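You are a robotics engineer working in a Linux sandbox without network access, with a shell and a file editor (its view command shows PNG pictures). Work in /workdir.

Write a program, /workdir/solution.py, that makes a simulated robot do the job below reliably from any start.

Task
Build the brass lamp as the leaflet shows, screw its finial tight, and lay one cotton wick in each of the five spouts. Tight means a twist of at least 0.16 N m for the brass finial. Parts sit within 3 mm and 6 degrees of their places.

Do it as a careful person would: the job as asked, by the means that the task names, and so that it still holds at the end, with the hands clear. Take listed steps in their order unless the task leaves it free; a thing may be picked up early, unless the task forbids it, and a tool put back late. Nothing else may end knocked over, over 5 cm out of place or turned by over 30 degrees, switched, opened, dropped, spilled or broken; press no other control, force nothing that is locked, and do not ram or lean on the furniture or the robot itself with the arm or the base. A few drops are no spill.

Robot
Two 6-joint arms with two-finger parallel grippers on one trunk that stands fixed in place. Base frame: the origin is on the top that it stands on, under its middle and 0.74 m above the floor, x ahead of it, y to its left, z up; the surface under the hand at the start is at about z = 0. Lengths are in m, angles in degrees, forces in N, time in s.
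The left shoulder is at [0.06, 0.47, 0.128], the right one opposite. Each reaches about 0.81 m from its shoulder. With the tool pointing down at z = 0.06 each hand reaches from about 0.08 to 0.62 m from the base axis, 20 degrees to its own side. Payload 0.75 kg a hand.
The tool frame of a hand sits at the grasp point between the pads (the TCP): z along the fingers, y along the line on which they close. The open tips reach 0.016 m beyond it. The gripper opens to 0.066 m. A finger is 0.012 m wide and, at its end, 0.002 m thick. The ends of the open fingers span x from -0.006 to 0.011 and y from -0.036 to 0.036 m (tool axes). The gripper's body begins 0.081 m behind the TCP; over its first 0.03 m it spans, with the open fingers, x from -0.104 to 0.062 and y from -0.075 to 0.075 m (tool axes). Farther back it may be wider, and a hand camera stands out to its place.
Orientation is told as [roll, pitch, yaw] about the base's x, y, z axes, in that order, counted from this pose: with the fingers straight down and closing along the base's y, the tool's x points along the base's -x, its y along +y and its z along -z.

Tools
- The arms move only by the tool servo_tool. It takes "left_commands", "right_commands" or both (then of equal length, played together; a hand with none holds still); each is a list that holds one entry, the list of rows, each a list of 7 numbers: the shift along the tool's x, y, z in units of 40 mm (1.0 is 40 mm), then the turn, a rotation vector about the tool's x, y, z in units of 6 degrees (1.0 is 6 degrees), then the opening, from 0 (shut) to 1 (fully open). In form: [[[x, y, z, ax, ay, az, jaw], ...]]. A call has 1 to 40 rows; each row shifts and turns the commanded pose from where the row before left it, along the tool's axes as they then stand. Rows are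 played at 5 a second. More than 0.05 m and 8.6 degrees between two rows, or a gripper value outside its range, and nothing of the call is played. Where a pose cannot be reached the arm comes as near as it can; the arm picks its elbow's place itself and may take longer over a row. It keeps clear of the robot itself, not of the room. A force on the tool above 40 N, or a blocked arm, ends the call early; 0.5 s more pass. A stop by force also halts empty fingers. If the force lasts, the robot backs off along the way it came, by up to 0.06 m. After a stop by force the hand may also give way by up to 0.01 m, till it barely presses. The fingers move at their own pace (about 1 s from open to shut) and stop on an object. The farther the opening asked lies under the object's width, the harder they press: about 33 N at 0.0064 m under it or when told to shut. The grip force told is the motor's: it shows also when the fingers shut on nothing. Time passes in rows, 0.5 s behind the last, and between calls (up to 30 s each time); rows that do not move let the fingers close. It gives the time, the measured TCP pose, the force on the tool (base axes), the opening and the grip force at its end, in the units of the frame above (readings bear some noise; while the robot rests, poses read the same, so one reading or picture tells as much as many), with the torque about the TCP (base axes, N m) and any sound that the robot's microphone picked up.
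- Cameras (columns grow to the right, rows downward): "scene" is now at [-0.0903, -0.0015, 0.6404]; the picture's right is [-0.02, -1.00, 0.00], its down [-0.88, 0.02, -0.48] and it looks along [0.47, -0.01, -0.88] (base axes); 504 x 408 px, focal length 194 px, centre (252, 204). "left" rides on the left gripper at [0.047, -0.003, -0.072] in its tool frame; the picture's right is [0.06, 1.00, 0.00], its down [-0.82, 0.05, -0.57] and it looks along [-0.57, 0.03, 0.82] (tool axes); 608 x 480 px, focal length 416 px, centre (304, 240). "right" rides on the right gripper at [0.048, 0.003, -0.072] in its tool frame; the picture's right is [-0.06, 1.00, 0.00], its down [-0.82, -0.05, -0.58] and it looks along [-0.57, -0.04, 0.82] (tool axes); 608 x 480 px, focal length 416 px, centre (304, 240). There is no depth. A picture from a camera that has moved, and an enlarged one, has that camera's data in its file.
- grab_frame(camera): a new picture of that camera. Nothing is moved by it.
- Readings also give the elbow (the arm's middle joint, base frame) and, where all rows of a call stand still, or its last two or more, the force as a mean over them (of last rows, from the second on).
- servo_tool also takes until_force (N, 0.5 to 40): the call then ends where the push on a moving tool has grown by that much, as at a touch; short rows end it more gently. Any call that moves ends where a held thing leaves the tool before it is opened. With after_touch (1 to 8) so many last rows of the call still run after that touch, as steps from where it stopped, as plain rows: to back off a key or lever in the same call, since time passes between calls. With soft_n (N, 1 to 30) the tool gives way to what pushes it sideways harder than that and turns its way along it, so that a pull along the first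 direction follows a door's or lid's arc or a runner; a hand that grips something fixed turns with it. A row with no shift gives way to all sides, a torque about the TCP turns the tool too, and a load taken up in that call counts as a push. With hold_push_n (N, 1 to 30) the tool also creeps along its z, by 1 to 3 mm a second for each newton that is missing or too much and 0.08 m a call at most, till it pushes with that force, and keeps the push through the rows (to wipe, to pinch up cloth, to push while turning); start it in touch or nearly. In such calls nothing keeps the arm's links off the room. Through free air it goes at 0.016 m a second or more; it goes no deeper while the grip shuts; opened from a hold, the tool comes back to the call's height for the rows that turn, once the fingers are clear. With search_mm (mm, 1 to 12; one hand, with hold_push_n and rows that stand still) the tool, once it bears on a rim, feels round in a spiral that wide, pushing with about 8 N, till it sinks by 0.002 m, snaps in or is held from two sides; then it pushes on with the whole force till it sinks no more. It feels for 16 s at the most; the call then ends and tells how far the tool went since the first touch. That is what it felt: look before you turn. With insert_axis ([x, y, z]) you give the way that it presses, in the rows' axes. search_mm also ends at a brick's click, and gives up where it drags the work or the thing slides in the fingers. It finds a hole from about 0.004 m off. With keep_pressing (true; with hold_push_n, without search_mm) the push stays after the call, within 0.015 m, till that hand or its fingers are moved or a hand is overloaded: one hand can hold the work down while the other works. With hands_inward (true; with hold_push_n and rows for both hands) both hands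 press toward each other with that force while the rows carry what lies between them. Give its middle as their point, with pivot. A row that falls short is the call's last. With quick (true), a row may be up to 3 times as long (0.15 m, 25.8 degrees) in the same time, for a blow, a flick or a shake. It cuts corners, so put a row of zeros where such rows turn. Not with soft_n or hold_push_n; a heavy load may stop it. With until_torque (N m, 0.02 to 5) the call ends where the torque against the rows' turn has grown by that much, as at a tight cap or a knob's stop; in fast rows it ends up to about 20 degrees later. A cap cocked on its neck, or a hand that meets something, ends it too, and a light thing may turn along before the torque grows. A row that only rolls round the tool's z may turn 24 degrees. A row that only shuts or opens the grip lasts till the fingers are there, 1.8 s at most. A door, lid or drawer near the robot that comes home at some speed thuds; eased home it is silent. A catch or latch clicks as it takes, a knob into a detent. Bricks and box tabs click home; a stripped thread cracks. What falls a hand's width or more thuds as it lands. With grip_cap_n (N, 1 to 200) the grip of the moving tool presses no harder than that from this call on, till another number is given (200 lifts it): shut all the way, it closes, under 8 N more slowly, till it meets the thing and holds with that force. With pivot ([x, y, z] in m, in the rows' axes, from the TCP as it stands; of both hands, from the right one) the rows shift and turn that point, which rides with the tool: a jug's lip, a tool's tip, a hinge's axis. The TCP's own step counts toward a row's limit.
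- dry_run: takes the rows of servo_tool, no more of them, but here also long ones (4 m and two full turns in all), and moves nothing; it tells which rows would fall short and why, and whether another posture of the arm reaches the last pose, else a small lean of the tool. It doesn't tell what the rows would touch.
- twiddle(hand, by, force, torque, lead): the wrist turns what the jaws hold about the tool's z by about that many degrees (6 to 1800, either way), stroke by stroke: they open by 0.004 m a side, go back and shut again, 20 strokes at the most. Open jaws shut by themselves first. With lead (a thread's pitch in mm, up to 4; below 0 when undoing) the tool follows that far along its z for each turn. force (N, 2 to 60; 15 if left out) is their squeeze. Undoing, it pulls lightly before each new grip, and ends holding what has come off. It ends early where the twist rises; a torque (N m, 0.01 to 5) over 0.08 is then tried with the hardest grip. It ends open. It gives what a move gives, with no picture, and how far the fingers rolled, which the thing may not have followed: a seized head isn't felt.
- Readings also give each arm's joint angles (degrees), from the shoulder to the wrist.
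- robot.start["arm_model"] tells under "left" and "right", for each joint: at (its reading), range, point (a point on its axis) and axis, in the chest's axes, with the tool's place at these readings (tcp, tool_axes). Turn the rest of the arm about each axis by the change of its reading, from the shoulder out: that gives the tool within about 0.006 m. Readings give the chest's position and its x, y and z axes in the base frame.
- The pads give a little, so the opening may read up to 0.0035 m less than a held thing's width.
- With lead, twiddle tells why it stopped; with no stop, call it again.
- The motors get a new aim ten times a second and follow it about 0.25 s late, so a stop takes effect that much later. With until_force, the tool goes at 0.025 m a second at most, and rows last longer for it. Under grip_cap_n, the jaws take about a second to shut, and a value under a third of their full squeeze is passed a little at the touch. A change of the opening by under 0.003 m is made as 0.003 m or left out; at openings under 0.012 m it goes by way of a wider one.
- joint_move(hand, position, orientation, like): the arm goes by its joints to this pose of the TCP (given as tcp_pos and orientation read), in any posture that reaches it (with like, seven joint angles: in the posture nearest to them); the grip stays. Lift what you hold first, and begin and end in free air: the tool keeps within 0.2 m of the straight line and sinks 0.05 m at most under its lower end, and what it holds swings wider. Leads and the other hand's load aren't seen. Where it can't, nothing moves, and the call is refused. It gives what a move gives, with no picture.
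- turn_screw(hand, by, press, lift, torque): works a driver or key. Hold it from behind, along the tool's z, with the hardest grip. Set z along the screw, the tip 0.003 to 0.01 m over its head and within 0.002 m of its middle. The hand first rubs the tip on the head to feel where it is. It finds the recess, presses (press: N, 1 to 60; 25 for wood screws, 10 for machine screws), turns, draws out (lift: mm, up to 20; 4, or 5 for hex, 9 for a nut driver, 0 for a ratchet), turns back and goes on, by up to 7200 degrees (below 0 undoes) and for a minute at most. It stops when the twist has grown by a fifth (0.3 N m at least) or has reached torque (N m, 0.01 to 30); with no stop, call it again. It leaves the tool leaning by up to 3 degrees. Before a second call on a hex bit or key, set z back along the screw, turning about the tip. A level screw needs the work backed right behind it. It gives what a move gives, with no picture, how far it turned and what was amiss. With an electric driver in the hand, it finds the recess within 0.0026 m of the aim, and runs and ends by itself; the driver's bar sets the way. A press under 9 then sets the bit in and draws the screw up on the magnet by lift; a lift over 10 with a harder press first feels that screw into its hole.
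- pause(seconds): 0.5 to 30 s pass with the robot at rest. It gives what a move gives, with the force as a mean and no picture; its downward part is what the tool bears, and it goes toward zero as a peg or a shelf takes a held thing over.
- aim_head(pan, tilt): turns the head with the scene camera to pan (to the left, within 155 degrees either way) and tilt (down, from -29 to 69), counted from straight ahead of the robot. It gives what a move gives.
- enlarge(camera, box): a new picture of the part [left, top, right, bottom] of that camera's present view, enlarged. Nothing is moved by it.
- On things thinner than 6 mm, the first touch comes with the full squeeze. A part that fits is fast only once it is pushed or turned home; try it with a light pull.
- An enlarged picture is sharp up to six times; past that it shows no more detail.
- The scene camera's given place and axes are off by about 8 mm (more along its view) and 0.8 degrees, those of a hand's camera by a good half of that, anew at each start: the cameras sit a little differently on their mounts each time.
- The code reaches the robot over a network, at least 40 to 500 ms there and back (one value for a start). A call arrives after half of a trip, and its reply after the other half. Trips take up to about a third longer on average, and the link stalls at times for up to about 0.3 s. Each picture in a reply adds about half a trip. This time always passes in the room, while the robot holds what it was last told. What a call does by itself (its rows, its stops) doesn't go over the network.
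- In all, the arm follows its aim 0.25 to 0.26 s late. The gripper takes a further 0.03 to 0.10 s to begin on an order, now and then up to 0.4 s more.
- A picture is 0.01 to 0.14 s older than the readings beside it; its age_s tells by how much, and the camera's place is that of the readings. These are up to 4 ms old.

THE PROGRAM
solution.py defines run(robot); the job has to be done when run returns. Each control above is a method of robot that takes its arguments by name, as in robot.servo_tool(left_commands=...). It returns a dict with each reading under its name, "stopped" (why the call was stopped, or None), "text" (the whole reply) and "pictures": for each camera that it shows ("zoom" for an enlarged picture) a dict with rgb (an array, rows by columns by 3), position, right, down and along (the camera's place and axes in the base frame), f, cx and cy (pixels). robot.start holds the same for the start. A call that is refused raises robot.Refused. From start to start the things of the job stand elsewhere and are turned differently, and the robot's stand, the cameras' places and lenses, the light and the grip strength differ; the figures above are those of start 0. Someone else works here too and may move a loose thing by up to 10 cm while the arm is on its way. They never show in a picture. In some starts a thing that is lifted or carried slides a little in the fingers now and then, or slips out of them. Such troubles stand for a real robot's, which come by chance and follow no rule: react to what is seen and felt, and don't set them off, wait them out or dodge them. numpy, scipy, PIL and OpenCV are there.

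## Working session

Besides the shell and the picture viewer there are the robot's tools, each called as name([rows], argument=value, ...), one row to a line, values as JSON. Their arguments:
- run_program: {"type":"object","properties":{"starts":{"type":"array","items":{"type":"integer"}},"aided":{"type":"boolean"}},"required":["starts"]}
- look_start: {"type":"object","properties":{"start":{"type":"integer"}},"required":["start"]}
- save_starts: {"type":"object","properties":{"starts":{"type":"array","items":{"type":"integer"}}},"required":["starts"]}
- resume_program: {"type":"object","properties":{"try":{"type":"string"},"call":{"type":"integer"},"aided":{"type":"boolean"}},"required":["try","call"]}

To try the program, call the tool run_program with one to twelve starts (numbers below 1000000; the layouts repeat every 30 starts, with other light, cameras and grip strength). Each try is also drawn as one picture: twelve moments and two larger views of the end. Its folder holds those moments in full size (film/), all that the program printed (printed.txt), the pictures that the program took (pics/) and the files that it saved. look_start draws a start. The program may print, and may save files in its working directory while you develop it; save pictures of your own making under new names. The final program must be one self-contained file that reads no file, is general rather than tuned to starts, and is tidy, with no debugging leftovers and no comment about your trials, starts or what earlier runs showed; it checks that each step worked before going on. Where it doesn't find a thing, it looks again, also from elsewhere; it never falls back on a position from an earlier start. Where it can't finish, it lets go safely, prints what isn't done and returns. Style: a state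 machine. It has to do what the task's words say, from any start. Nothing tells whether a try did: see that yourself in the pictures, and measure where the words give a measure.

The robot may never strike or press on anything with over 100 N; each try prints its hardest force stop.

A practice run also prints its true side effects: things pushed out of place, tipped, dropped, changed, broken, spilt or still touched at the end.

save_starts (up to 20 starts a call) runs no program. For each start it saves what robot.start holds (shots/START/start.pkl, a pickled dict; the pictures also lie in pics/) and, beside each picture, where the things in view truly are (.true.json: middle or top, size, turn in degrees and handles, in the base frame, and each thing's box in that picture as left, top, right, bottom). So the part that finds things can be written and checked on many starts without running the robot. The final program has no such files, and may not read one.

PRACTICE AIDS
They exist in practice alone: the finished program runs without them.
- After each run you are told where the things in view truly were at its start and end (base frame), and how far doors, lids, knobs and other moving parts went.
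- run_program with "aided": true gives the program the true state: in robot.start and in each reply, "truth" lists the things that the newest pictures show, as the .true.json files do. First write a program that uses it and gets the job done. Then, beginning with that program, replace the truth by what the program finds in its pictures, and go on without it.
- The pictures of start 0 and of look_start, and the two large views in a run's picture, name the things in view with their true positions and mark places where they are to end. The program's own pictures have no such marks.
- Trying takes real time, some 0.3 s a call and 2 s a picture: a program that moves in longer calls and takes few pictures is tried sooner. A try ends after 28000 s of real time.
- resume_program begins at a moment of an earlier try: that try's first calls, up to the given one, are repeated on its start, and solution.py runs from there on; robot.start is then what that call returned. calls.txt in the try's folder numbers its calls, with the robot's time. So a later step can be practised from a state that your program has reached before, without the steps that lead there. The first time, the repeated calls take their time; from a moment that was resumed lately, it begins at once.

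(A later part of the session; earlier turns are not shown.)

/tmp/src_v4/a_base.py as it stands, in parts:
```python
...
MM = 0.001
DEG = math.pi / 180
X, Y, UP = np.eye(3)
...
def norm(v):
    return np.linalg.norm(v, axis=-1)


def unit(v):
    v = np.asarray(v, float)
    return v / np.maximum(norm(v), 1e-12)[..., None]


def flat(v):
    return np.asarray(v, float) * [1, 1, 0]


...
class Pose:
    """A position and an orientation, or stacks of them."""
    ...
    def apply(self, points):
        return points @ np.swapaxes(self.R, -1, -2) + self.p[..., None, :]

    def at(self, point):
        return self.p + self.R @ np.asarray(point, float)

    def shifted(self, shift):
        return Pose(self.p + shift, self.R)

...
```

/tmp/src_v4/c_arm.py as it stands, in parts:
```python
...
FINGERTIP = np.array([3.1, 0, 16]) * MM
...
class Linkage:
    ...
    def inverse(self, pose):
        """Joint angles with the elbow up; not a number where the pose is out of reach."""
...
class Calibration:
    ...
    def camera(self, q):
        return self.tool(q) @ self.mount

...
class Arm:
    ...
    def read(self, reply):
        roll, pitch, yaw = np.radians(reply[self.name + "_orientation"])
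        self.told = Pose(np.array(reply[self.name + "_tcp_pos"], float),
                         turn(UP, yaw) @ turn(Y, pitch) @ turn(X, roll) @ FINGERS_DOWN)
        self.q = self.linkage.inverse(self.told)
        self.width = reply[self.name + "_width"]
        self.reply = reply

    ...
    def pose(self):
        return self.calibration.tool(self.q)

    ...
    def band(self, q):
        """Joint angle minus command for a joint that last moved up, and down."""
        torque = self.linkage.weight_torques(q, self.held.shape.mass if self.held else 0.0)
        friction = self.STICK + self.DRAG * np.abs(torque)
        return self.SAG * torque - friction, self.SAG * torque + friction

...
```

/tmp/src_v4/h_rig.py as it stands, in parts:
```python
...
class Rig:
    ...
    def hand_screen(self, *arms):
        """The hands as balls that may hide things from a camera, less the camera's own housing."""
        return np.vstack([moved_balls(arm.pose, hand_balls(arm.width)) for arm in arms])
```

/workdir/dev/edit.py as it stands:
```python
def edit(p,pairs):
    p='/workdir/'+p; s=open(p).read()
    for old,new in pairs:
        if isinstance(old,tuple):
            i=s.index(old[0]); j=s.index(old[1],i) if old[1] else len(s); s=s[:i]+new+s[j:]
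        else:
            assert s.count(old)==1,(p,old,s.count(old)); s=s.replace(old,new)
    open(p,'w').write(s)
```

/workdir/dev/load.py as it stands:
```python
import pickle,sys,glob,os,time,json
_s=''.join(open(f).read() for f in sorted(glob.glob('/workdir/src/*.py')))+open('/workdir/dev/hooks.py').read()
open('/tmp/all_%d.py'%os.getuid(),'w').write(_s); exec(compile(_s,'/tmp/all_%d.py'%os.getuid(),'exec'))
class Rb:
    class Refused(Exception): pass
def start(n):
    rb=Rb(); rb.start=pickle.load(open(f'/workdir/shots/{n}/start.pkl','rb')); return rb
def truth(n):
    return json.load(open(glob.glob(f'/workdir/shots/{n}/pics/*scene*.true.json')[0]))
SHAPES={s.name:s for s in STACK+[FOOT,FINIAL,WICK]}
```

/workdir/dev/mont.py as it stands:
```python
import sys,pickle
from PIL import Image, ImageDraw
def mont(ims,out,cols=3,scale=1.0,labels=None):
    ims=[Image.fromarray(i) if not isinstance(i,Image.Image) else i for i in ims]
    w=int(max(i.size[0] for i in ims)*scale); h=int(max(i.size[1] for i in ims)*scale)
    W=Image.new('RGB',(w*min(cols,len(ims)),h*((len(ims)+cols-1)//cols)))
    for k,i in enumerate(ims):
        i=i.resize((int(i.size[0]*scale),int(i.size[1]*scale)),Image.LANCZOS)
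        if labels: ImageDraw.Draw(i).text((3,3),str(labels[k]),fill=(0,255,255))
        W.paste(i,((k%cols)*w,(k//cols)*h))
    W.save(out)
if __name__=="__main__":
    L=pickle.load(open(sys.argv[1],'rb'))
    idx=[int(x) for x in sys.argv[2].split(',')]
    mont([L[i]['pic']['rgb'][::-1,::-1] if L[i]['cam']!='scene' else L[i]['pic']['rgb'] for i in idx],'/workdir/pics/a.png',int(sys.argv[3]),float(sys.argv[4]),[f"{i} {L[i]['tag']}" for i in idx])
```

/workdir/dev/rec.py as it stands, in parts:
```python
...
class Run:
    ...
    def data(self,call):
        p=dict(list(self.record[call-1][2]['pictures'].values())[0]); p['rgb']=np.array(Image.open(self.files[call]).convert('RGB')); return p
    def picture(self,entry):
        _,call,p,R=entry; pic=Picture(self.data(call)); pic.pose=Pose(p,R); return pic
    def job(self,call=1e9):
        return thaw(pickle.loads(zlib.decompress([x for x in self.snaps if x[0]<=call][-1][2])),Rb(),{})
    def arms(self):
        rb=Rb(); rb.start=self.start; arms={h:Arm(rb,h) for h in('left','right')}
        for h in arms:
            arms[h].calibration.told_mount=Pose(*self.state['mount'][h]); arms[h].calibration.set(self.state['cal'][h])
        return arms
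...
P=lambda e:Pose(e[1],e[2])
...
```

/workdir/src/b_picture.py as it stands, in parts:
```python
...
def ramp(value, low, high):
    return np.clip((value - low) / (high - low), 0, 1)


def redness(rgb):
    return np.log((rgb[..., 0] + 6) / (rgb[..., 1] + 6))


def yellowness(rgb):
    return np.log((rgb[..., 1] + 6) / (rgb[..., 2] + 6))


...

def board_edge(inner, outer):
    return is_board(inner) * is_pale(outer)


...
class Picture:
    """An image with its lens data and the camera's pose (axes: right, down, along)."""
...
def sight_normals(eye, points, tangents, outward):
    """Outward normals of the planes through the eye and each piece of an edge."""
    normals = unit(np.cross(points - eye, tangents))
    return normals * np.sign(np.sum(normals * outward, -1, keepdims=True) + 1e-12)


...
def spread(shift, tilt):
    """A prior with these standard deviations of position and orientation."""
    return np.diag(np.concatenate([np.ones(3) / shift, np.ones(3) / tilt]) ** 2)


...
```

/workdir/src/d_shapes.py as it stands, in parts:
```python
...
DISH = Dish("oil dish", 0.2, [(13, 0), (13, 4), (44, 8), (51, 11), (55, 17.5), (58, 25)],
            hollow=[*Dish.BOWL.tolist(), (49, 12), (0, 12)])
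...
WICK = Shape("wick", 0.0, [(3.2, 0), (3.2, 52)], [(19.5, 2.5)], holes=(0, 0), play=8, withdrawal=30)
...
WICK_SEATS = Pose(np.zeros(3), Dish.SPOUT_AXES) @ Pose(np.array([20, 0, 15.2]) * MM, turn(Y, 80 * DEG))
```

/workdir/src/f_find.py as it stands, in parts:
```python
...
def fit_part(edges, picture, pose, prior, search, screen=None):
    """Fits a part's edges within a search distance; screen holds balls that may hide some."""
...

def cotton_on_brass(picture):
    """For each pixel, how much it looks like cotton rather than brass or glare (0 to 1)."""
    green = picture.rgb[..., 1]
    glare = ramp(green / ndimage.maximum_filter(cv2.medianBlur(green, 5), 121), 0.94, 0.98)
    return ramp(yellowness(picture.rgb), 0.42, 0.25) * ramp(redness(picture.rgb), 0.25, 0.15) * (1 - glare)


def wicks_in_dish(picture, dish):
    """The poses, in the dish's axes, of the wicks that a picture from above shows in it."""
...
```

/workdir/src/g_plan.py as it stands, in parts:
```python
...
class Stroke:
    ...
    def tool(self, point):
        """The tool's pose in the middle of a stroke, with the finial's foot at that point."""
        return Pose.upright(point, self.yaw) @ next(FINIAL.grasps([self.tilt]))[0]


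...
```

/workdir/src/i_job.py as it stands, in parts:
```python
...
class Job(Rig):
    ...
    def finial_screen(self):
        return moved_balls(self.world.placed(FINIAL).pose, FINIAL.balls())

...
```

View /workdir/pics/a.png

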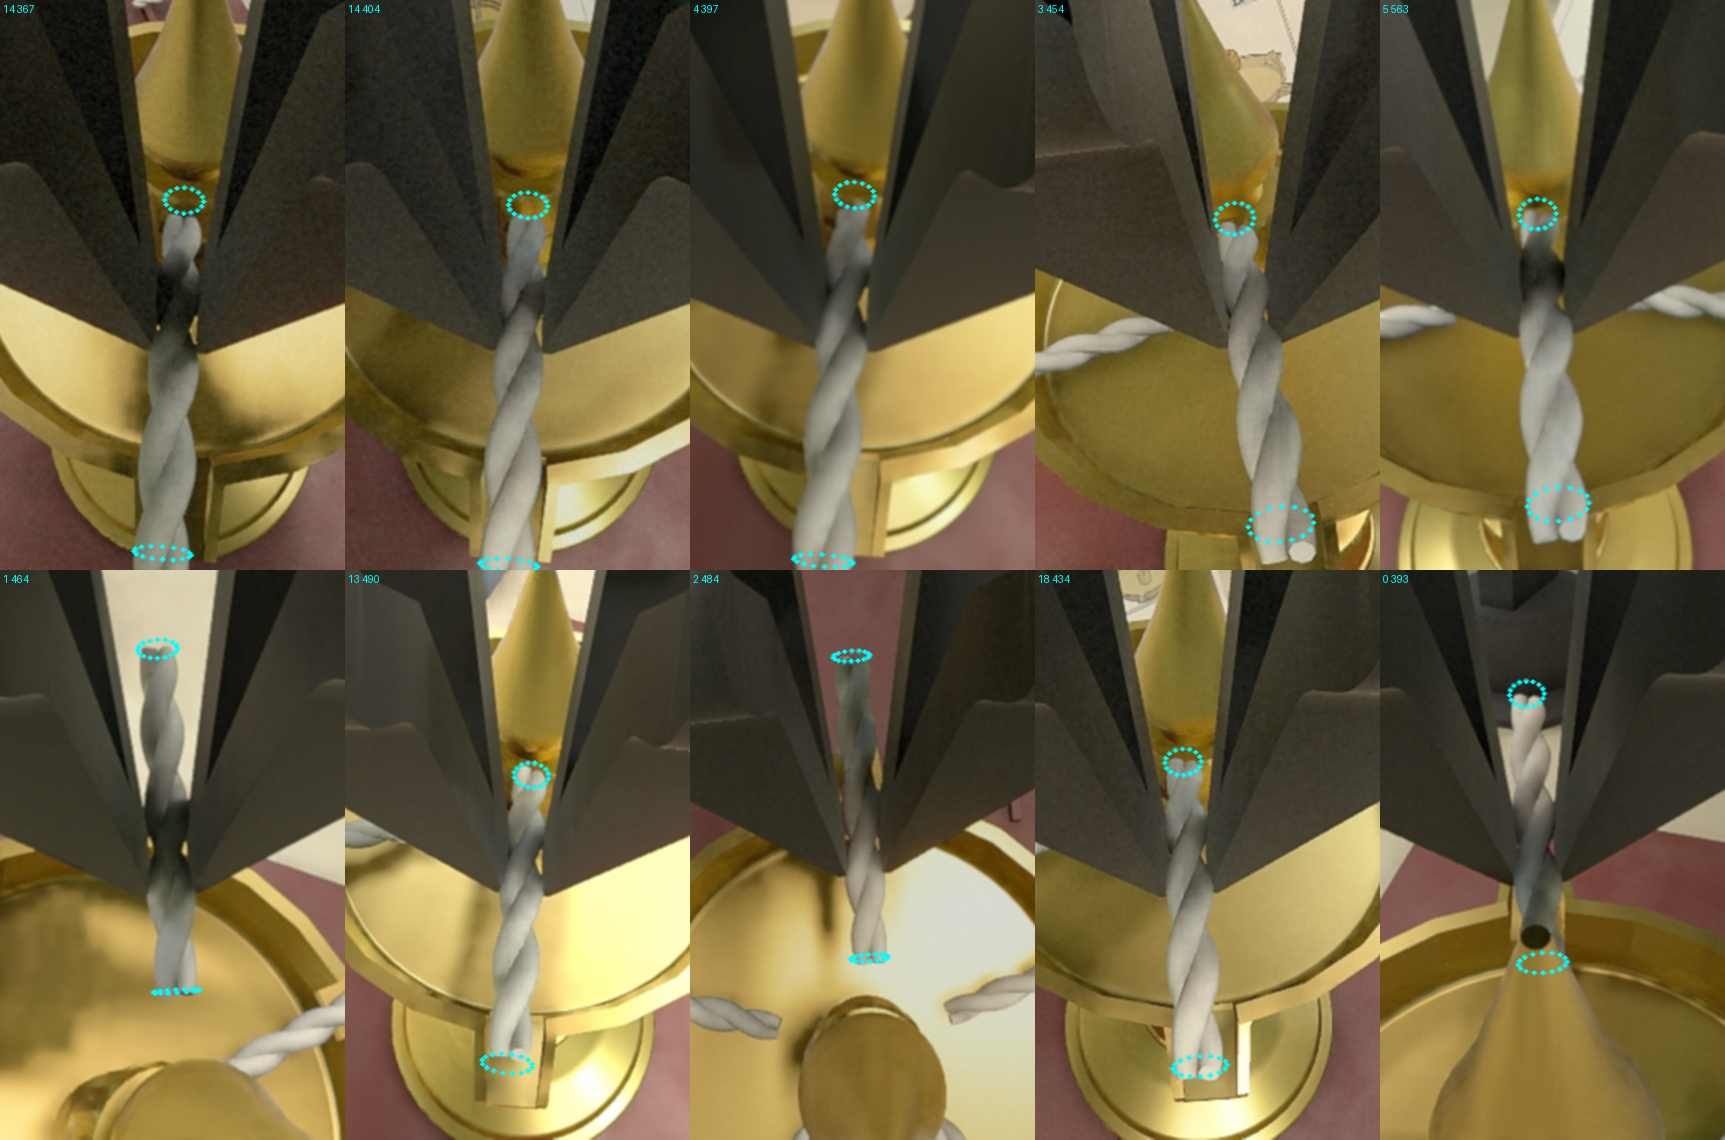

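```bash
cd /workdir; cat > /tmp/e5.py <<'EOF'
exec(open('/workdir/dev/edit.py').read())
edit('src/b_picture.py',[
('''def board_edge(inner, outer):
''','''def is_grey(rgb):
    return ramp(rgb[..., 1], 25, 45) * ramp(redness(rgb), 0.25, 0.15) * ramp(yellowness(rgb), 0.42, 0.25)


def cotton_edge(inner, outer):
    return is_grey(inner) * (1 - 0.8 * is_grey(outer))


def board_edge(inner, outer):
'''),
])
edit('src/f_find.py',[
('''    return ramp(yellowness(picture.rgb), 0.42, 0.25) * ramp(redness(picture.rgb), 0.25, 0.15) * (1 - glare)
''','''    return is_grey(picture.rgb) * (1 - glare)
'''),
('''def cotton_on_brass(''','''def wick_ends(picture, pose):
    eye = pose.inverse().at(picture.pose.p)
    for end, outward in ((0 * UP, -UP), (WICK.height * UP, UP)):
        across = unit(np.cross(eye - end, UP))
        points = end + np.outer(np.linspace(-2, 2, 7) * MM, across)
        normals = sight_normals(eye, points, across, outward)
        yield pose.apply(points + 1.5 * MM * unit(flat(normals))), normals @ pose.R.T, cotton_edge


def fit_held_wick(picture, pose):
    """Fits the ends of a wick that the fingers leave free only along its length."""
    prior = spread(np.array([0.5, 0.5, 3]) * MM, 0.3 * DEG)
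    axes = np.kron(np.eye(2), pose.R)
    return fit_part(wick_ends, picture, pose, axes @ prior @ axes.T, 6 * MM)


def cotton_on_brass('''),
])
EOF
python /tmp/e5.py; cat > dev/t42.py <<'EOF'
exec(open('/workdir/dev/rec.py').read().split("if __name__")[0])
L=pickle.load(open('/tmp/lays_%s.pkl'%(sys.argv[1] if len(sys.argv)>1 else '016'),'rb')); E=[]
for d in L:
    e=d['entry']; p=Picture(d['data']); p.pose=Pose(*e['picture'][2:]); pose=P(e['pose']); dish=Pose(*d['dish']); rad=d['rad']; lat=np.cross(UP,rad)
    mid=Pose(*d['load']).at(WICK.middle); row=[]; w=P(e['wick'])
    f=fit_held_wick(p,w); dw=(f.pose.p-w.p)@rad/MM
    old=(d['true']-(mid-d['bias1']-dish.p)@rad)/MM
    for shift,zs in ((1.5*MM,0.6),(2.5*MM,0.6)):
        prior=spread(shift*np.array([1,1,zs]),np.array([0.4*DEG,0.4*DEG,1*DEG]))
        fit=fit_part(DISH.bowl_outline,p,pose,prior,2*shift,e['screen'])
        point=mid-d['bias1']
        b=(fit.pose@dish.inverse()).at(point)-point
        err=(d['true']-(mid-b-dish.p)@rad)/MM; row.append(err-dw)
    print(d['tag'][4:],d['call'],'first' if d['first'] else 'relay','cam %3.0f'%(d['cam']/MM),'old %.1f'%old,'wick %.1f sup %.2f n %d'%(dw,f.support,f.count),'-> %.1f'%(old-dw),np.array(row),'%.2f'%fit.support); E.append([old,old-dw]+row)
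print(np.mean(E,0),np.std(E,0),np.median(np.abs(E),0))
EOF
OMP_NUM_THREADS=1 python dev/t42.py
```

```text
start0 379 first cam -67 old -1.4 wick -1.1 sup 0.53 n 14 -> -0.3 [0.   0.04] 0.70
start0 393 first cam -73 old -1.7 wick 4.9 sup 0.07 n 14 -> -6.6 [-5.52 -6.94] 0.80
start0 409 first cam  32 old 0.7 wick 1.4 sup 0.91 n 14 -> -0.6 [-1.14 -1.16] 0.41
start0 424 first cam -73 old -0.6 wick 2.1 sup 0.54 n 14 -> -2.6 [-2.85 -2.85] 0.93
start0 441 first cam  32 old 0.7 wick 1.7 sup 0.93 n 14 -> -1.0 [-1.1 -1.1] 0.76
start0 461 relay cam  53 old -0.9 wick -0.8 sup 0.84 n 14 -> -0.0 [0.17 0.18] 0.69
start0 476 relay cam -72 old 0.1 wick 5.0 sup 0.21 n 14 -> -4.9 [-4.62 -4.6 ] 0.68
start0 495 relay cam  40 old -2.7 wick -3.5 sup 0.85 n 14 -> 0.8 [0.83 0.77] 0.49
start0 511 relay cam  39 old -0.4 wick -1.1 sup 0.53 n 14 -> 0.7 [0.57 0.57] 0.46
start0 527 relay cam  40 old -2.8 wick -3.3 sup 0.66 n 14 -> 0.5 [0.7 0.7] 0.68
start0 548 relay cam  53 old -3.0 wick -2.6 sup 0.68 n 14 -> -0.4 [-0.25 -0.25] 0.69
start0 565 relay cam -73 old -0.6 wick 4.4 sup 0.31 n 14 -> -5.0 [-5.03 -5.03] 0.68
start0 581 relay cam  46 old -2.7 wick -2.7 sup 0.75 n 14 -> -0.1 [0.1  0.09] 0.54
start0 596 relay cam  40 old -1.8 wick -1.7 sup 0.75 n 14 -> -0.0 [0.08 0.08] 0.70
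start0 615 relay cam  54 old -0.9 wick -0.9 sup 0.88 n 14 -> 0.0 [0.27 0.27] 0.70
start0 633 relay cam -68 old 0.9 wick 1.2 sup 0.59 n 14 -> -0.3 [ 0.95 -0.46] 0.67
start0 657 relay cam  40 old -4.9 wick -4.2 sup 0.69 n 14 -> -0.7 [-0.13 -0.14] 0.48
start0 673 relay cam  41 old -3.0 wick -2.7 sup 0.75 n 14 -> -0.2 [-0.05 -0.05] 0.68
start0 702 relay cam  41 old -1.6 wick -0.6 sup 0.69 n 14 -> -0.9 [-0.68 -0.66] 0.52
start0 726 relay cam  48 old -7.1 wick -6.5 sup 0.60 n 14 -> -0.6 [-0.14 -0.13] 0.55
start1 418 first cam  34 old -1.0 wick -0.3 sup 0.86 n 14 -> -0.7 [-0.67 -0.67] 0.74
start1 434 first cam  34 old 0.1 wick -0.1 sup 0.94 n 14 -> 0.2 [0.78 0.79] 0.64
start1 448 first cam -68 old -1.3 wick 3.1 sup 0.28 n 14 -> -4.4 [-4.51 -4.51] 0.87
start1 464 first cam -34 old 2.1 wick -0.1 sup 0.49 n 14 -> 2.2 [2.36 2.38] 0.74
start1 480 first cam  63 old -0.1 wick 0.3 sup 0.63 n 14 -> -0.5 [-0.09 -0.08] 0.59
start13 475 first cam  41 old -0.9 wick -0.2 sup 0.72 n 14 -> -0.7 [-0.48 -0.59] 0.68
start13 490 first cam  41 old -1.6 wick -1.4 sup 0.62 n 14 -> -0.2 [0.06 0.06] 0.71
start13 504 first cam  49 old 1.0 wick -0.6 sup 0.29 n 14 -> 1.5 [1.8  1.81] 0.57
start13 519 first cam  41 old 0.5 wick 0.5 sup 0.89 n 14 -> -0.0 [0.37 0.38] 0.61
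start13 533 first cam  62 old -0.6 wick -0.5 sup 0.74 n 14 -> -0.1 [0.05 0.04] 0.66
start14 367 first cam  27 old 2.8 wick 4.4 sup 1.00 n 7 -> -1.6 [-1.25 -1.31] 0.66
start14 404 first cam  26 old 1.5 wick 3.3 sup 0.94 n 7 -> -1.8 [0.07 0.07] 0.61
start14 417 first cam -60 old 0.7 wick -0.1 sup 0.53 n 14 -> 0.8 [-0.22 -1.49] 0.66
start14 432 first cam -16 old 0.7 wick -0.6 sup 0.48 n 14 -> 1.3 [1.45 1.45] 0.82
start14 449 first cam -47 old 0.2 wick -0.3 sup 0.83 n 14 -> 0.5 [0.42 0.42] 0.83
start14 472 relay cam  27 old -1.5 wick -0.9 sup 0.81 n 14 -> -0.6 [-0.51 -0.51] 0.74
start18 403 first cam -67 old -0.7 wick 0.1 sup 0.52 n 14 -> -0.8 [-1.07 -1.11] 0.80
start18 419 first cam -66 old -0.9 wick 0.6 sup 0.73 n 14 -> -1.5 [-0.37 -1.67] 0.76
start18 434 first cam  40 old 0.3 wick 0.7 sup 0.86 n 14 -> -0.4 [-0.44 -0.45] 0.65
start18 455 first cam -67 old 0.1 wick -0.0 sup 0.57 n 14 -> 0.1 [-0.22 -0.23] 0.84
start18 472 first cam  31 old -0.1 wick 0.9 sup 1.00 n 14 -> -1.1 [-0.75 -0.75] 0.65
start2 425 first cam  58 old 0.5 wick -0.2 sup 0.52 n 14 -> 0.7 [0.94 0.94] 0.81
start2 442 first cam  56 old 0.1 wick 0.1 sup 0.71 n 14 -> 0.0 [0.63 0.63] 0.73
start2 455 first cam -66 old -0.1 wick -0.2 sup 0.73 n 14 -> 0.1 [-0.43 -0.36] 0.62
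start2 470 first cam  62 old 0.1 wick -0.3 sup 0.76 n 14 -> 0.4 [0.   0.06] 0.46
start2 484 first cam -24 old -1.7 wick -0.7 sup 0.49 n 14 -> -1.0 [-1.19 -1.2 ] 0.83
start22 393 first cam -65 old 0.9 wick -0.4 sup 0.48 n 14 -> 1.4 [1.37 1.43] 0.65
start22 406 first cam -70 old 0.9 wick 5.1 sup 0.44 n 14 -> -4.2 [-4.13 -4.1 ] 0.73
start22 423 first cam  33 old 0.2 wick 0.1 sup 0.94 n 14 -> 0.2 [0.46 0.53] 0.56
start22 439 first cam -66 old 0.5 wick 0.3 sup 0.20 n 14 -> 0.3 [0.31 0.31] 0.86
start22 460 first cam -22 old -1.4 wick 0.0 sup 0.36 n 14 -> -1.5 [-1.62 -1.61] 0.89
start22 480 relay cam  39 old 0.0 wick -0.5 sup 0.84 n 14 -> 0.5 [0.92 0.93] 0.61
start22 496 relay cam -65 old -5.6 wick -3.2 sup 0.34 n 14 -> -2.4 [-2.67 -2.69] 0.82
start3 416 first cam -57 old -0.4 wick -0.1 sup 0.56 n 14 -> -0.3 [0.43 1.79] 0.42
start3 432 first cam -60 old -0.5 wick 0.1 sup 0.52 n 14 -> -0.5 [0.43 0.86] 0.42
start3 454 first cam  47 old 2.3 wick 2.7 sup 0.59 n 14 -> -0.4 [-0.16 -0.16] 0.64
start3 470 first cam -41 old 0.1 wick -0.4 sup 0.54 n 14 -> 0.6 [0.55 0.55] 0.75
start3 486 first cam  47 old 2.0 wick 2.4 sup 0.60 n 14 -> -0.4 [-0.24 -0.24] 0.58
start3 512 relay cam  47 old -1.9 wick -1.9 sup 0.61 n 14 -> -0.0 [0.04 0.03] 0.59
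start4 381 first cam -65 old 0.5 wick 0.1 sup 0.45 n 14 -> 0.4 [0.78 0.8 ] 0.51
start4 397 first cam  26 old 3.3 wick 4.0 sup 0.56 n 7 -> -0.8 [-0.37 -0.38] 0.67
start4 415 first cam -59 old 0.8 wick -0.0 sup 0.43 n 14 -> 0.9 [1.21 1.24] 0.79
start4 429 first cam -39 old -0.2 wick -0.0 sup 0.65 n 14 -> -0.1 [-1.13 -1.13] 0.68
start4 452 first cam  72 old -5.1 wick -2.7 sup 0.72 n 14 -> -2.4 [1.89 2.07] 0.61
start4 477 relay cam  25 old -2.1 wick -1.0 sup 0.34 n 14 -> -1.2 [-0.73 -0.75] 0.61
start4 495 relay cam -52 old -2.5 wick -0.6 sup 0.36 n 14 -> -1.9 [-2.02 -2.03] 0.87
start4 512 relay cam -51 old -1.8 wick -0.4 sup 0.43 n 14 -> -1.4 [-1.46 -1.46] 0.87
start5 501 first cam  74 old -1.0 wick -0.6 sup 0.55 n 14 -> -0.4 [-0.09 -0.09] 0.81
start5 519 first cam -61 old -0.4 wick 1.6 sup 0.49 n 14 -> -1.9 [-0.3   1.96] 0.35
start5 536 first cam  37 old 1.8 wick 2.6 sup 0.69 n 14 -> -0.8 [-0.46 -0.46] 0.56
start5 550 first cam -40 old -1.2 wick -0.9 sup 0.49 n 14 -> -0.3 [-0.43 -0.43] 0.67
start5 563 first cam  50 old 2.7 wick 3.1 sup 0.69 n 14 -> -0.4 [-0.02 -0.05] 0.54
start5 581 relay cam -55 old -0.3 wick 1.2 sup 0.34 n 14 -> -1.5 [-1.62 -2.61] 0.71
start5 596 relay cam  49 old -0.6 wick -1.8 sup 0.71 n 14 -> 1.2 [1.52 1.55] 0.56
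[-0.57 -0.64 -0.39 -0.41] [1.83 1.51 1.51 1.65] [0.88 0.64 0.56 0.68]
```

```bash
cd /workdir; cat > dev/t43.py <<'EOF'
exec(open('/workdir/dev/rec.py').read().split("if __name__")[0])
def log(*a): pass
L=pickle.load(open('/tmp/lays_016.pkl','rb')); D=pickle.load(open('/tmp/tops_016.pkl','rb')); E=[]; runs={}; tops={}
for d in L:
    later=[t for t in D if t['tag']==d['tag'] and t['entry']['call']>d['call']]
    if not later: continue
    t=later[0]; key=(t['tag'],t['entry']['call'])
    if any(x['tag']==d['tag'] and d['call']<x['call']<key[1] and x['rad']@d['rad']>0.9 for x in L): continue
    if key not in tops:
        e=t['entry']; p=Picture(t['data']); p.pose=Pose(*e['picture'][2:])
        fit=fit_part(DISH.bowl_outline,p,P(e['pose']),spread(4*MM*np.array([1,1,0.6]),np.array([0.4*DEG,0.4*DEG,3*DEG])),8*MM,e['screen'])
        tops[key]=list(wicks_in_dish(p,fit.pose))
    if d['tag'] not in runs: runs={d['tag']:Run(d['tag'])}
    r=runs[d['tag']]; e=d['entry']; dish=Pose(*d['dish']); load=Pose(*d['load'])
    c=min(k for k in r.files if k>e['call']); job=r.job(d['call']); arm=job.plan.arm
    p=Picture(r.data(c)); arm.q=arm.linkage.inverse(p.told@arm.calibration.told_mount.inverse()); p.pose=arm.calibration.camera(arm.q)
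    screen=np.vstack([job.hand_screen(arm),job.finial_screen()])
    prior=spread(1.5*MM*np.array([1,1,0.6]),np.array([0.4*DEG,0.4*DEG,1*DEG]))
    f2=fit_part(DISH.bowl_outline,p,dish.shifted(d['bias1']),prior,3*MM,screen)
    p1=Picture(d['data']); p1.pose=Pose(*e['picture'][2:]); f1=fit_part(DISH.bowl_outline,p1,P(e['pose']),prior,3*MM,e['screen'])
    mid=load.at(WICK.middle); k=np.argmin(norm(WICK_SEATS.at(WICK.middle)-dish.inverse().at(mid-d['bias1']))); seat=WICK_SEATS[k]
    lat=lambda m:(m-seat.at(WICK.middle))@seat.R[:,1]/MM
    final=min(tops[key],key=lambda w:norm(w.at(WICK.middle)-seat.at(WICK.middle))).at(WICK.middle)
    row=[lat(dish.inverse().at(mid-d['bias1'])),lat(f1.pose.inverse().at(mid)),lat(f2.pose.inverse().at(mid)),lat(final)]
    roll=math.degrees(math.asin(arm.pose.R[2,1]))*np.sign(arm.pose.R[:,1]@dish.R@seat.R[:,1])
    print(d['tag'][4:],d['call'],'cam %3.0f roll %3.0f'%(d['cam']/MM,roll),np.array(row),'sup %.2f n %d'%(f2.support,f2.count),'r change %.1f z %.1f'%((f2.pose.inverse().at(mid)-f1.pose.inverse().at(mid))@seat.R[:,2]/MM,(f2.pose.inverse().at(mid)-f1.pose.inverse().at(mid))[2]/MM))
    if abs(roll)<5: E.append(row+[d['cam']])
E=np.array(E)
for s in (E[:,4]>0,E[:,4]<0): print(s.sum(),np.std(E[s,:4],0),np.std(E[s,3:4]-E[s,:3],0))
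EOF
OMP_NUM_THREADS=1 python dev/t43.py
```

```text
start0 379 cam -67 roll  -0 [-0.39 -0.06 -1.02  0.81] sup 0.64 n 55 r change 1.5 z -1.9
start0 393 cam -73 roll   0 [ 0.37  1.02 -0.02  2.  ] sup 0.78 n 46 r change 1.2 z -1.4
start0 409 cam  32 roll  -0 [-0.29 -0.02 -0.32 -2.29] sup 0.46 n 115 r change 0.1 z -0.9
start0 424 cam -73 roll   0 [-0.41 -0.19  0.43 -0.19] sup 0.80 n 43 r change 0.8 z -1.0
start0 441 cam  32 roll   0 [0.13 0.15 0.45 1.08] sup 0.64 n 118 r change -0.0 z 0.1
start0 461 cam  53 roll  -0 [0.5  0.41 0.6  2.  ] sup 0.65 n 94 r change -0.2 z -0.4
start0 476 cam -72 roll  -0 [ 0.47  0.43 -0.    0.67] sup 0.53 n 51 r change -0.0 z -0.3
start0 495 cam  40 roll  -0 [ 0.5   0.54  0.7  -0.02] sup 0.44 n 104 r change -0.1 z -0.5
start0 511 cam  39 roll   0 [0.45 1.25 1.12 0.57] sup 0.45 n 102 r change 0.2 z -0.5
start0 527 cam  40 roll  -0 [-0.23 -0.14 -0.12 -1.45] sup 0.61 n 105 r change 0.1 z -0.4
start0 548 cam  53 roll   0 [0.15 0.25 0.22 2.  ] sup 0.66 n 95 r change -0.1 z -0.8
start0 565 cam -73 roll  -0 [-0.64 -0.55 -1.22  0.18] sup 0.59 n 53 r change -0.0 z -0.9
start0 581 cam  46 roll   0 [-0.09 -0.22  0.12 -0.57] sup 0.69 n 98 r change -0.1 z -0.4
start0 596 cam  40 roll   0 [-0.28 -0.23 -0.04 -1.68] sup 0.58 n 102 r change 0.2 z 0.0
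start0 615 cam  54 roll  -0 [-0.7  -0.74 -0.57  1.  ] sup 0.61 n 96 r change -0.2 z -0.4
start0 633 cam -68 roll  -0 [0.2  0.99 1.02 1.77] sup 0.64 n 53 r change 0.2 z -0.4
start0 657 cam  40 roll  -0 [ 0.07 -0.02  0.25 -1.19] sup 0.52 n 104 r change -0.1 z -0.5
start0 673 cam  41 roll  -0 [-0.61 -0.66 -0.63 -1.97] sup 0.58 n 99 r change 0.2 z 0.3
start0 702 cam  41 roll   0 [0.8  0.91 0.35 0.6 ] sup 0.46 n 98 r change 0.4 z 1.2
start0 726 cam  48 roll  -0 [-0.02  0.09  0.31 -0.72] sup 0.57 n 90 r change -0.0 z -0.7
start1 418 cam  34 roll  -0 [-0.54 -1.78 -1.95 -1.08] sup 0.65 n 115 r change -0.1 z -0.6
start1 434 cam  34 roll  -0 [-0.22 -0.41 -0.44  0.  ] sup 0.56 n 111 r change 0.3 z 0.2
start1 448 cam -68 roll  -0 [-0.45 -0.57 -0.38  1.2 ] sup 0.84 n 55 r change -0.6 z 0.4
start1 464 cam -34 roll -20 [-0.07  0.1  -1.19 -0.51] sup 0.51 n 75 r change 0.7 z -1.4
start1 480 cam  63 roll  -0 [-0.   -0.42 -1.13 -1.2 ] sup 0.46 n 80 r change -0.6 z -0.3
start13 475 cam  41 roll -10 [ 0.19  0.45  0.73 -0.77] sup 0.76 n 94 r change -0.7 z -1.0
start13 490 cam  41 roll  -0 [ 0.18  0.25  0.3  -1.  ] sup 0.62 n 102 r change -0.2 z -0.3
start13 504 cam  49 roll  20 [-0.8  -1.08 -0.96 -0.49] sup 0.46 n 82 r change 0.4 z 0.9
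start13 519 cam  41 roll -20 [0.53 0.72 1.06 1.71] sup 0.42 n 90 r change 0.1 z 0.7
start13 533 cam  62 roll  -0 [-0.58 -0.7  -0.81  0.9 ] sup 0.52 n 83 r change -0.1 z 1.7
start14 367 cam  27 roll   0 [-0.25 -1.36 -1.3  -1.68] sup 0.58 n 109 r change 0.1 z -0.5
start14 404 cam  26 roll  -0 [ 0.3   0.48 -0.41  1.  ] sup 0.58 n 110 r change 0.3 z 0.3
start14 417 cam -60 roll   0 [ 0.51 -0.16 -0.87 -0.09] sup 0.72 n 35 r change -1.1 z 0.4
start14 432 cam -16 roll   0 [ 0.2   0.35  0.24 -0.5 ] sup 0.67 n 63 r change 0.1 z -0.9
start14 449 cam -47 roll  -0 [-0.01 -0.1  -0.18 -1.6 ] sup 0.60 n 61 r change -0.1 z -0.1
start18 403 cam -67 roll  -0 [-0.24 -0.31 -0.51  0.5 ] sup 0.69 n 58 r change 0.1 z 0.1
start18 419 cam -66 roll   0 [-0.38  0.22 -0.07 -0.14] sup 0.77 n 58 r change -0.3 z -0.2
start18 434 cam  40 roll   0 [-0.25 -0.39 -0.08 -0.19] sup 0.56 n 103 r change 0.2 z 0.4
start18 455 cam -67 roll  -0 [-0.92 -1.41  0.38 -0.6 ] sup 0.61 n 55 r change 0.0 z 0.6
start18 472 cam  31 roll   0 [ 0.09 -0.03  0.29  1.6 ] sup 0.50 n 116 r change -0.4 z -0.3
start2 425 cam  58 roll -10 [ 0.43  0.06 -0.31 -1.  ] sup 0.68 n 73 r change -0.8 z 0.7
start2 442 cam  56 roll   0 [-0.34 -0.37 -0.61  1.86] sup 0.60 n 84 r change -0.4 z -0.3
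start2 455 cam -66 roll  30 [-0.51 -0.76  0.64  0.67] sup 0.44 n 45 r change -1.7 z 1.3
start2 470 cam  62 roll -20 [0.14 0.38 0.02 0.09] sup 0.46 n 97 r change -0.7 z 0.2
start2 484 cam -24 roll   0 [-0.23 -0.41 -0.51 -0.31] sup 0.74 n 106 r change 0.1 z 0.2
start22 393 cam -65 roll   0 [-0.1  -0.   -0.01 -0.28] sup 0.67 n 34 r change -0.7 z 0.9
start22 406 cam -70 roll   0 [0.71 0.61 1.4  0.32] sup 0.80 n 35 r change -1.3 z 0.9
start22 423 cam  33 roll   0 [-0.1   0.17  0.33  0.5 ] sup 0.54 n 113 r change -0.3 z -0.1
start22 439 cam -66 roll  -0 [ 0.01 -0.02 -0.01  1.48] sup 0.86 n 41 r change 0.1 z -0.2
start22 460 cam -22 roll  -0 [-0.64 -0.71 -0.97 -0.03] sup 0.78 n 79 r change 0.1 z 0.3
start3 416 cam -57 roll -30 [0.66 0.96 0.13 0.  ] sup 0.40 n 35 r change 0.6 z -1.8
start3 432 cam -60 roll  20 [-1.6  -1.65 -1.1  -1.08] sup 0.59 n 26 r change -0.1 z 0.6
start3 454 cam  47 roll -10 [-0.46 -0.43 -0.78 -0.37] sup 0.46 n 92 r change -1.8 z -1.1
start3 470 cam -41 roll  10 [-0.41 -0.54 -0.18  0.1 ] sup 0.64 n 58 r change 0.4 z -0.8
start3 486 cam  47 roll   0 [-0.03 -0.18 -0.65 -0.54] sup 0.45 n 79 r change -0.1 z -0.5
start3 512 cam  47 roll   0 [-0.1  -0.19 -0.87 -0.28] sup 0.44 n 80 r change -0.0 z -0.5
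start4 381 cam -65 roll   0 [-0.4   0.2   0.09 -0.28] sup 0.62 n 26 r change 0.1 z -0.3
start4 397 cam  26 roll  -0 [ 0.21  0.22  0.04 -0.  ] sup 0.48 n 110 r change -0.0 z -0.7
start4 415 cam -59 roll  -0 [-0.49 -0.69 -0.5  -0.09] sup 0.80 n 32 r change -0.3 z -0.9
start4 429 cam -39 roll -20 [ 0.97 -2.56 -3.   -1.14] sup 0.56 n 79 r change 0.4 z -0.9
start4 452 cam  72 roll   0 [-0.45 -3.05 -1.97 -1.05] sup 0.28 n 95 r change 3.7 z 1.3
start4 477 cam  25 roll   0 [ 0.09  0.12 -0.15  0.  ] sup 0.50 n 112 r change -0.6 z -0.3
start4 495 cam -52 roll   0 [-0.15 -0.2   0.02 -0.5 ] sup 0.49 n 44 r change 0.1 z -0.1
start4 512 cam -51 roll  -0 [0.11 0.06 0.13 0.42] sup 0.83 n 45 r change -0.0 z -0.1
start5 501 cam  74 roll   0 [ 0.28  0.28  0.31 -1.5 ] sup 0.61 n 90 r change -0.8 z 0.4
start5 519 cam -61 roll  29 [ 0.85 -0.53 -0.18 -1.54] sup 0.36 n 31 r change 0.4 z -1.5
start5 536 cam  37 roll -20 [0.34 0.58 1.15 2.17] sup 0.40 n 87 r change -0.0 z -0.4
start5 550 cam -40 roll  10 [-0.55 -0.98 -1.2  -0.82] sup 0.62 n 60 r change -0.0 z 0.4
start5 563 cam  50 roll  -0 [0.62 0.47 0.34 1.56] sup 0.40 n 81 r change -0.7 z -1.1
start5 581 cam -55 roll -20 [ 0.07 -0.09  0.42  1.71] sup 0.37 n 28 r change -0.5 z -0.5
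start5 596 cam  49 roll   0 [-0.26  0.15 -0.13  0.71] sup 0.45 n 78 r change -0.3 z -0.5
33 [0.36 0.77 0.7  1.21] [1.13 1.17 1.16]
22 [0.41 0.55 0.61 0.83] [0.82 0.75 0.98]
```

```bash
cd /workdir; grep -n -B12 -A3 "don't get round" runs/016_start22/printed.txt | cut -c1-190; grep -n -B10 -A3 "Setback.*stopped" runs/016_start14/printed.txt | cut -c1-220; cat dev/tr.py; for s in 0 1 2 3 4 5 13 14 18 22; do awk '/settle/{n++; next} {if(n)printf "%d ",n; n=0}' runs/016_start$s/printed.txt; echo; done
```

```text
321-[365   834] STATE find_dish
322-[368   842] foot again 0.89 63 [-0.47 -0.76 -0.14]
323-[369   842] dish from the head [0.26 0.29 0.3  0.29 0.32 0.61 0.61 0.61 0.33 0.3  0.23 0.24] [ 0.18  0.55 -0.18] [ 0.05  0.34 -0.28]
324-[369   842] STATE choose
325-[369   842] plan wick lay_wick left 2.02 tilt 90.00 goal [ 17.45  69.04 214.23] [-69.  41.  64.  -1.  73. 110.] [-54.  19.  66.   7. 100.  51.]
326-[369   842] STATE pick
327-[371   856] close look [ 0.05 -0.19  0.  ] 0.12
328-[373   861]      settle [-0.62  1.   -1.74]
329-[374   863]      settle [ 0.67 -2.38  2.7 ]
330-[375   864]      settle [ 0.52  2.64 -4.2 ]
331-[376   866]      settle [1.02 0.35 2.12]
332-[377   868]      settle [-2.11  2.37 -4.13]
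333:Setback: the fingers don't get round the wick
334-[377   868] STATE recover
335-[380   873] STATE survey
336-[385   883] foot again 0.78 63 [ 0.03 -0.1  -0.09]
326-[372   753]      settle [ 0.06  0.92 -1.05]
327-[373   754]      settle [ 0.22 -0.12 -0.64]
328-[376   758] STATE choose
329-[376   758] plan wick lay_wick left 2.34 tilt 80.00 goal [-14.84  13.41 205.2 ] [-77.  46.  55.  12.  77. -77.] [-57.  10.  78.   2.  93. -14.]
330-[376   758] STATE pick
331-[378   765] close look [  3.12 -33.99   0.  ] 0.37
332-[378   765] close look [2.27 1.01 0.  ] 0.35
333-[380   769]      settle [-0.59  0.01 -1.16]
334-[381   770]      settle [0.34 0.3  0.17]
335-[382   772]    TEXT servo_tool ['stopped in row 1 (left hand): the force on the tool passed its limit at 40 N (the readings are from after the stop); the commanded pose is now the measured one']
336:Setback: the left arm was stopped: stopped in row 1 (left hand): the force on the tool passed its limit at 40 N (the readings are from after the stop); the commanded pose is now the measured one
337-[382   772] STATE recover
338-[387   778] STATE survey
339-[392   786] foot again 0.78 62 [-0.08 -0.04 -0.07]
"""tr.py RUN name first last : truth of a part, relative to the foot, per call"""
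import pickle,sys,glob,numpy as np
d=pickle.load(open(glob.glob(f'/workdir/runs/{sys.argv[1]}')[0]+'/rec.pkl','rb')); r=d['record']
logs={}
for l in open(glob.glob(f'/workdir/runs/{sys.argv[1]}')[0]+'/printed.txt'):
    if l.startswith('['):
        try: logs.setdefault(int(l[1:].split()[0]),[]).append(l.split(']',1)[1].strip())
        except: pass
for c in range(int(sys.argv[3]),int(sys.argv[4])+1):
    n,a,x=r[c-1]
    if isinstance(x,str): print(c,n,x); continue
    T=x.get('truth') or []; f=[t for t in T if 'foot' in t['name']]; p=[t for t in T if sys.argv[2] in t['name']]
    s=' '.join('%s z%.0f t%d y%d'%((np.array(t['centre'][:2])*1000-(np.array(f[0]['centre'][:2])*1000 if f and len(sys.argv)<6 else 0)).round().astype(int),t['foot_top_z'][0]*1000,t['tilt'],t['yaw']) for t in p)
    print(c,n[:7],s,'foot',f and (f[0]['centre'][:2],f[0]['tilt']),'|',' ; '.join(logs.get(c,[]))[:110])
1 2 3 1 1 2 2 1 1 1 1 3 1 1 1 1 1 1 1 2 3 1 1 1 1 1 1 3 1 3 1 2 4 4 1 5 2 3 1 3 1 5 4 3 3 3 3 4 2 2 4 5 2 2 3 2 2 2 5 10 4 5 1 8 5 9 5 5 
1 3 1 3 3 3 1 1 1 2 1 1 2 1 1 2 1 1 1 1 1 1 1 1 3 4 1 3 1 1 1 1 1 3 3 2 2 5 1 4 1 3 
1 2 1 1 2 2 1 1 1 1 3 1 1 1 1 1 1 1 1 1 3 1 2 1 1 1 1 1 1 1 1 3 4 2 1 2 2 3 1 2 
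1 1 1 1 1 1 1 1 1 1 1 2 1 1 1 1 1 1 1 1 1 1 1 3 1 1 3 2 1 5 1 9 3 5 1 3 3 4 3 7 
1 1 3 2 1 2 1 1 1 1 1 3 1 1 2 5 1 1 1 1 1 1 1 2 2 1 1 1 1 5 1 3 5 3 1 9 3 6 2 6 2 4 3 3 
1 2 3 1 1 3 2 1 3 1 2 3 3 1 1 3 1 2 3 5 1 2 1 1 1 1 1 1 3 1 1 3 3 3 5 5 1 3 1 2 1 5 1 3 2 5 
1 1 2 1 1 2 1 1 1 1 1 1 1 1 1 3 2 1 2 2 1 1 1 1 2 1 2 1 1 2 1 1 1 3 1 3 2 2 2 2 2 2 2 4 
1 1 1 1 2 2 1 1 3 1 1 2 1 1 2 3 1 2 1 2 3 1 2 1 1 1 2 1 1 1 4 2 3 2 1 4 1 6 1 5 2 2 
1 1 1 3 1 1 1 2 3 1 1 1 1 1 2 2 1 1 1 3 1 1 2 4 1 3 1 3 1 3 1 4 2 3 2 10 1 4 3 4 
1 2 2 2 1 2 1 1 3 3 1 3 1 1 2 1 1 1 2 2 2 1 1 2 1 3 2 2 5 1 2 1 4 3 5 1 8 3 3 1 4 2 7 
```

```bash
cd /workdir; cat > dev/t44.py <<'EOF'
exec(open('/workdir/dev/rec.py').read().split("if __name__")[0])
r=Run(sys.argv[1]); a,b=int(sys.argv[2]),int(sys.argv[3]); job=r.job(a)
for m in r.kept:
    if m.get('kind')=='move' and a<=m['call']<=b:
        arm=job.arms[m['arm']]; lo,hi=arm.band(m['path'][-1])
        print(m['call'],'want',(m['path'][-1]-m['before'])/DEG,'got',(m['q']-m['before'])/DEG,'lag',((m['q']-m['command'])-(lo+hi)/2)/DEG,'tip z %.1f'%(arm.calibration.tool(m['q']).at(FINGERTIP)[2]/MM),m['force'])
print('half band',(hi-lo)/2/DEG)
for c in range(a,b+1):
    n,ar,x=r.record[c-1]
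    if not isinstance(x,str) and 'left_contact_force' in x: print(c,n,x['left_contact_force'],x['left_tcp_pos'],x['left_width'],x['left_grip_force'],x['stopped'] and 'STOP')
EOF
python dev/t44.py 016_start22 371 378; python dev/t44.py 016_start14 377 385; python dev/tr.py 016_start14 wick 378 390 abs | cut -c1-260
```

```text
372 want [ 0.08  2.    5.68 -0.09 -7.35  0.03] got [ 0.06  2.4   5.21 -0.28 -7.11  0.15] lag [-0.16 -0.9  -0.88 -0.11  0.42 -0.1 ] tip z 33.2 [0.8, -2.6, 3.1]
373 want [ 0.02  0.41  1.72  0.2  -2.29 -0.12] got [ 0.05  0.56  1.79  0.07 -2.17 -0.23] lag [-0.12 -1.16 -0.33 -0.21  0.31  0.03] tip z 19.0 [-2.3, 3.1, 2.0]
374 want [-0.03 -0.14 -0.08  0.13 -0.13  0.11] got [-0.11 -0.27 -0.38  0.29 -0.31  0.32] lag [-0.06  1.18  0.11  0.08  0.    0.07] tip z 23.4 [0.0, -0.2, -3.7]
375 want [ 0.08  0.12  0.3  -0.16  0.18 -0.21] got [ 0.27  0.53  0.39 -0.24  0.44 -0.37] lag [ 0.06 -0.9  -0.31 -0.01  0.08 -0.02] tip z 16.5 [-2.6, 7.7, -1.2]
376 want [-0.19 -0.4  -0.1   0.09 -0.26  0.16] got [-0.04 -0.6  -0.15 -0.   -0.1   0.46] lag [ 0.28  1.1   0.35 -0.17  0.35  0.16] tip z 22.8 [0.1, -0.2, -3.0]
377 want [-0.15  0.2   0.06  0.09 -0.17 -0.3 ] got [-0.24 -0.02  1.27  0.01 -0.94 -0.23] lag [ 0.04 -1.52  0.81 -0.16 -0.6   0.21] tip z 16.6 [1.3, -3.8, 2.0]
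half band [0.13 1.3  0.41 0.08 0.18 0.14]
372 servo_tool [0.8, -2.6, 3.1] [0.2502, -0.0338, 0.0514] 0.0224 0.0 None
373 servo_tool [-2.3, 3.1, 2.0] [0.2502, -0.0319, 0.0371] 0.0224 0.0 None
374 servo_tool [0.0, -0.2, -3.7] [0.2513, -0.035, 0.0416] 0.0224 0.2 None
375 servo_tool [-2.6, 7.7, -1.2] [0.2514, -0.0304, 0.0346] 0.0224 0.1 None
376 servo_tool [0.1, -0.2, -3.0] [0.2518, -0.0324, 0.041] 0.0224 0.2 None
377 servo_tool [1.3, -3.8, 2.0] [0.2487, -0.0305, 0.0347] 0.0224 0.1 None
378 pause [0.8, -1.9, 2.1] [0.2485, -0.0303, 0.0343] 0.0224 0.1 None
377 want [ -23.56   25.98  -12.29    5.56  -18.55 -138.93] got [ -23.59   25.46  -11.36    5.44  -19.17 -138.67] lag [-0.16 -1.85  1.34 -0.2  -0.44  0.4 ] tip z 77.6 [-1.8, 11.6, -1.0]
379 want [ 0.95  2.01  4.55  0.28 -6.46 -0.15] got [ 0.79  1.96  4.65  0.52 -6.65 -0.42] lag [-0.3  -1.38 -0.31  0.16 -0.   -0.13] tip z 34.5 [0.3, -3.1, 2.3]
380 want [ 0.38  0.87  1.01 -0.17 -1.76  0.14] got [ 0.28  1.03  0.94 -0.05 -1.69  0.07] lag [-0.23 -1.17 -0.48  0.2   0.25 -0.21] tip z 19.6 [-0.9, 2.2, 1.6]
381 want [ 0.1  -0.16  0.07 -0.12 -0.07  0.07] got [ 0.2   0.05 -0.38 -0.3   0.43  0.44] lag [-0.03  1.54 -0.86 -0.1   0.68  0.23] tip z 20.9 [-1.2, 0.7, -3.6]
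half band [0.13 1.34 0.41 0.08 0.18 0.14]
377 servo_tool [-1.8, 11.6, -1.0] [0.2168, -0.0617, 0.0938] 0.0219 0.1 None
379 servo_tool [0.3, -3.1, 2.3] [0.2258, -0.0622, 0.0507] 0.0219 0.1 None
380 servo_tool [-0.9, 2.2, 1.6] [0.228, -0.0617, 0.0358] 0.0219 0.0 None
381 servo_tool [-1.2, 0.7, -3.6] [0.229, -0.0614, 0.0371] 0.0219 0.1 None
382 servo_tool [-2.3, 5.9, 0.0] [0.2287, -0.0634, 0.0476] 0.0 25.9 STOP
383 pause [-1.6, 6.9, 0.1] [0.2287, -0.0634, 0.0475] 0.0 25.4 None
384 joint_move [-2.4, 7.6, -2.1] [0.2287, -0.0635, 0.0478] 0.0 25.5 None
385 servo_tool [0.7, -1.8, -0.9] [0.2289, -0.0638, 0.0487] 0.014 0.0 None
378 enlarge [331 149] z200 t12 y68 [217 -62] z20 t0 y0 [217 -97] z20 t0 y0 [ 217 -132] z20 t0 y0 [ 217 -167] z20 t0 y0 foot ([0.311, 0.105], 0) | close look [  3.12 -33.99   0.  ] 0.37 ; close look [2.27 1.01 0.  ] 0.35
379 servo_t [331 149] z200 t12 y68 [217 -62] z20 t0 y0 [217 -97] z20 t0 y0 [ 217 -132] z20 t0 y0 [ 217 -167] z20 t0 y0 foot ([0.311, 0.105], 0) | 
380 servo_t [331 149] z200 t12 y68 [217 -62] z20 t0 y0 [217 -97] z20 t0 y0 [ 217 -132] z20 t0 y0 [ 217 -167] z20 t0 y0 foot ([0.311, 0.105], 0) | settle [-0.59  0.01 -1.16]
381 servo_t [331 149] z200 t12 y68 [217 -62] z20 t0 y0 [217 -97] z20 t0 y0 [ 217 -132] z20 t0 y0 [ 217 -167] z20 t0 y0 foot ([0.311, 0.105], 0) | settle [0.34 0.3  0.17]
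382 servo_t [331 149] z200 t12 y68 [215 -64] z20 t0 y1 [217 -97] z20 t0 y0 [ 217 -132] z20 t0 y0 [ 217 -167] z20 t0 y0 foot ([0.311, 0.105], 0) | TEXT servo_tool ['stopped in row 1 (left hand): the force on the tool passed its limit at 40 N (the readings a
383 pause [331 149] z200 t12 y68 [215 -64] z20 t0 y1 [217 -97] z20 t0 y0 [ 217 -132] z20 t0 y0 [ 217 -167] z20 t0 y0 foot ([0.311, 0.105], 0) | 
384 joint_m [331 149] z200 t12 y68 [215 -64] z20 t0 y1 [217 -97] z20 t0 y0 [ 217 -132] z20 t0 y0 [ 217 -167] z20 t0 y0 foot ([0.311, 0.105], 0) | 
385 servo_t [331 149] z200 t12 y68 [215 -64] z20 t0 y1 [217 -97] z20 t0 y0 [ 217 -132] z20 t0 y0 [ 217 -167] z20 t0 y0 foot ([0.311, 0.105], 0) | 
386 servo_t [331 149] z200 t12 y68 [215 -64] z20 t0 y1 [217 -97] z20 t0 y0 [ 217 -132] z20 t0 y0 [ 217 -167] z20 t0 y0 foot ([0.311, 0.105], 0) | 
387 pause [331 149] z200 t12 y68 [215 -64] z20 t0 y1 [217 -97] z20 t0 y0 [ 217 -132] z20 t0 y0 [ 217 -167] z20 t0 y0 foot ([0.311, 0.105], 0) | STATE survey
388 servo_t [331 149] z200 t12 y68 [215 -64] z20 t0 y1 [217 -97] z20 t0 y0 [ 217 -132] z20 t0 y0 [ 217 -167] z20 t0 y0 foot ([0.311, 0.105], 0) | 
389 servo_t [331 149] z200 t12 y68 [215 -64] z20 t0 y1 [217 -97] z20 t0 y0 [ 217 -132] z20 t0 y0 [ 217 -167] z20 t0 y0 foot ([0.311, 0.105], 0) | 
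390 enlarge [331 149] z200 t12 y68 [215 -64] z20 t0 y1 [217 -97] z20 t0 y0 [ 217 -132] z20 t0 y0 [ 217 -167] z20 t0 y0 foot ([0.311, 0.105], 0) | 
```

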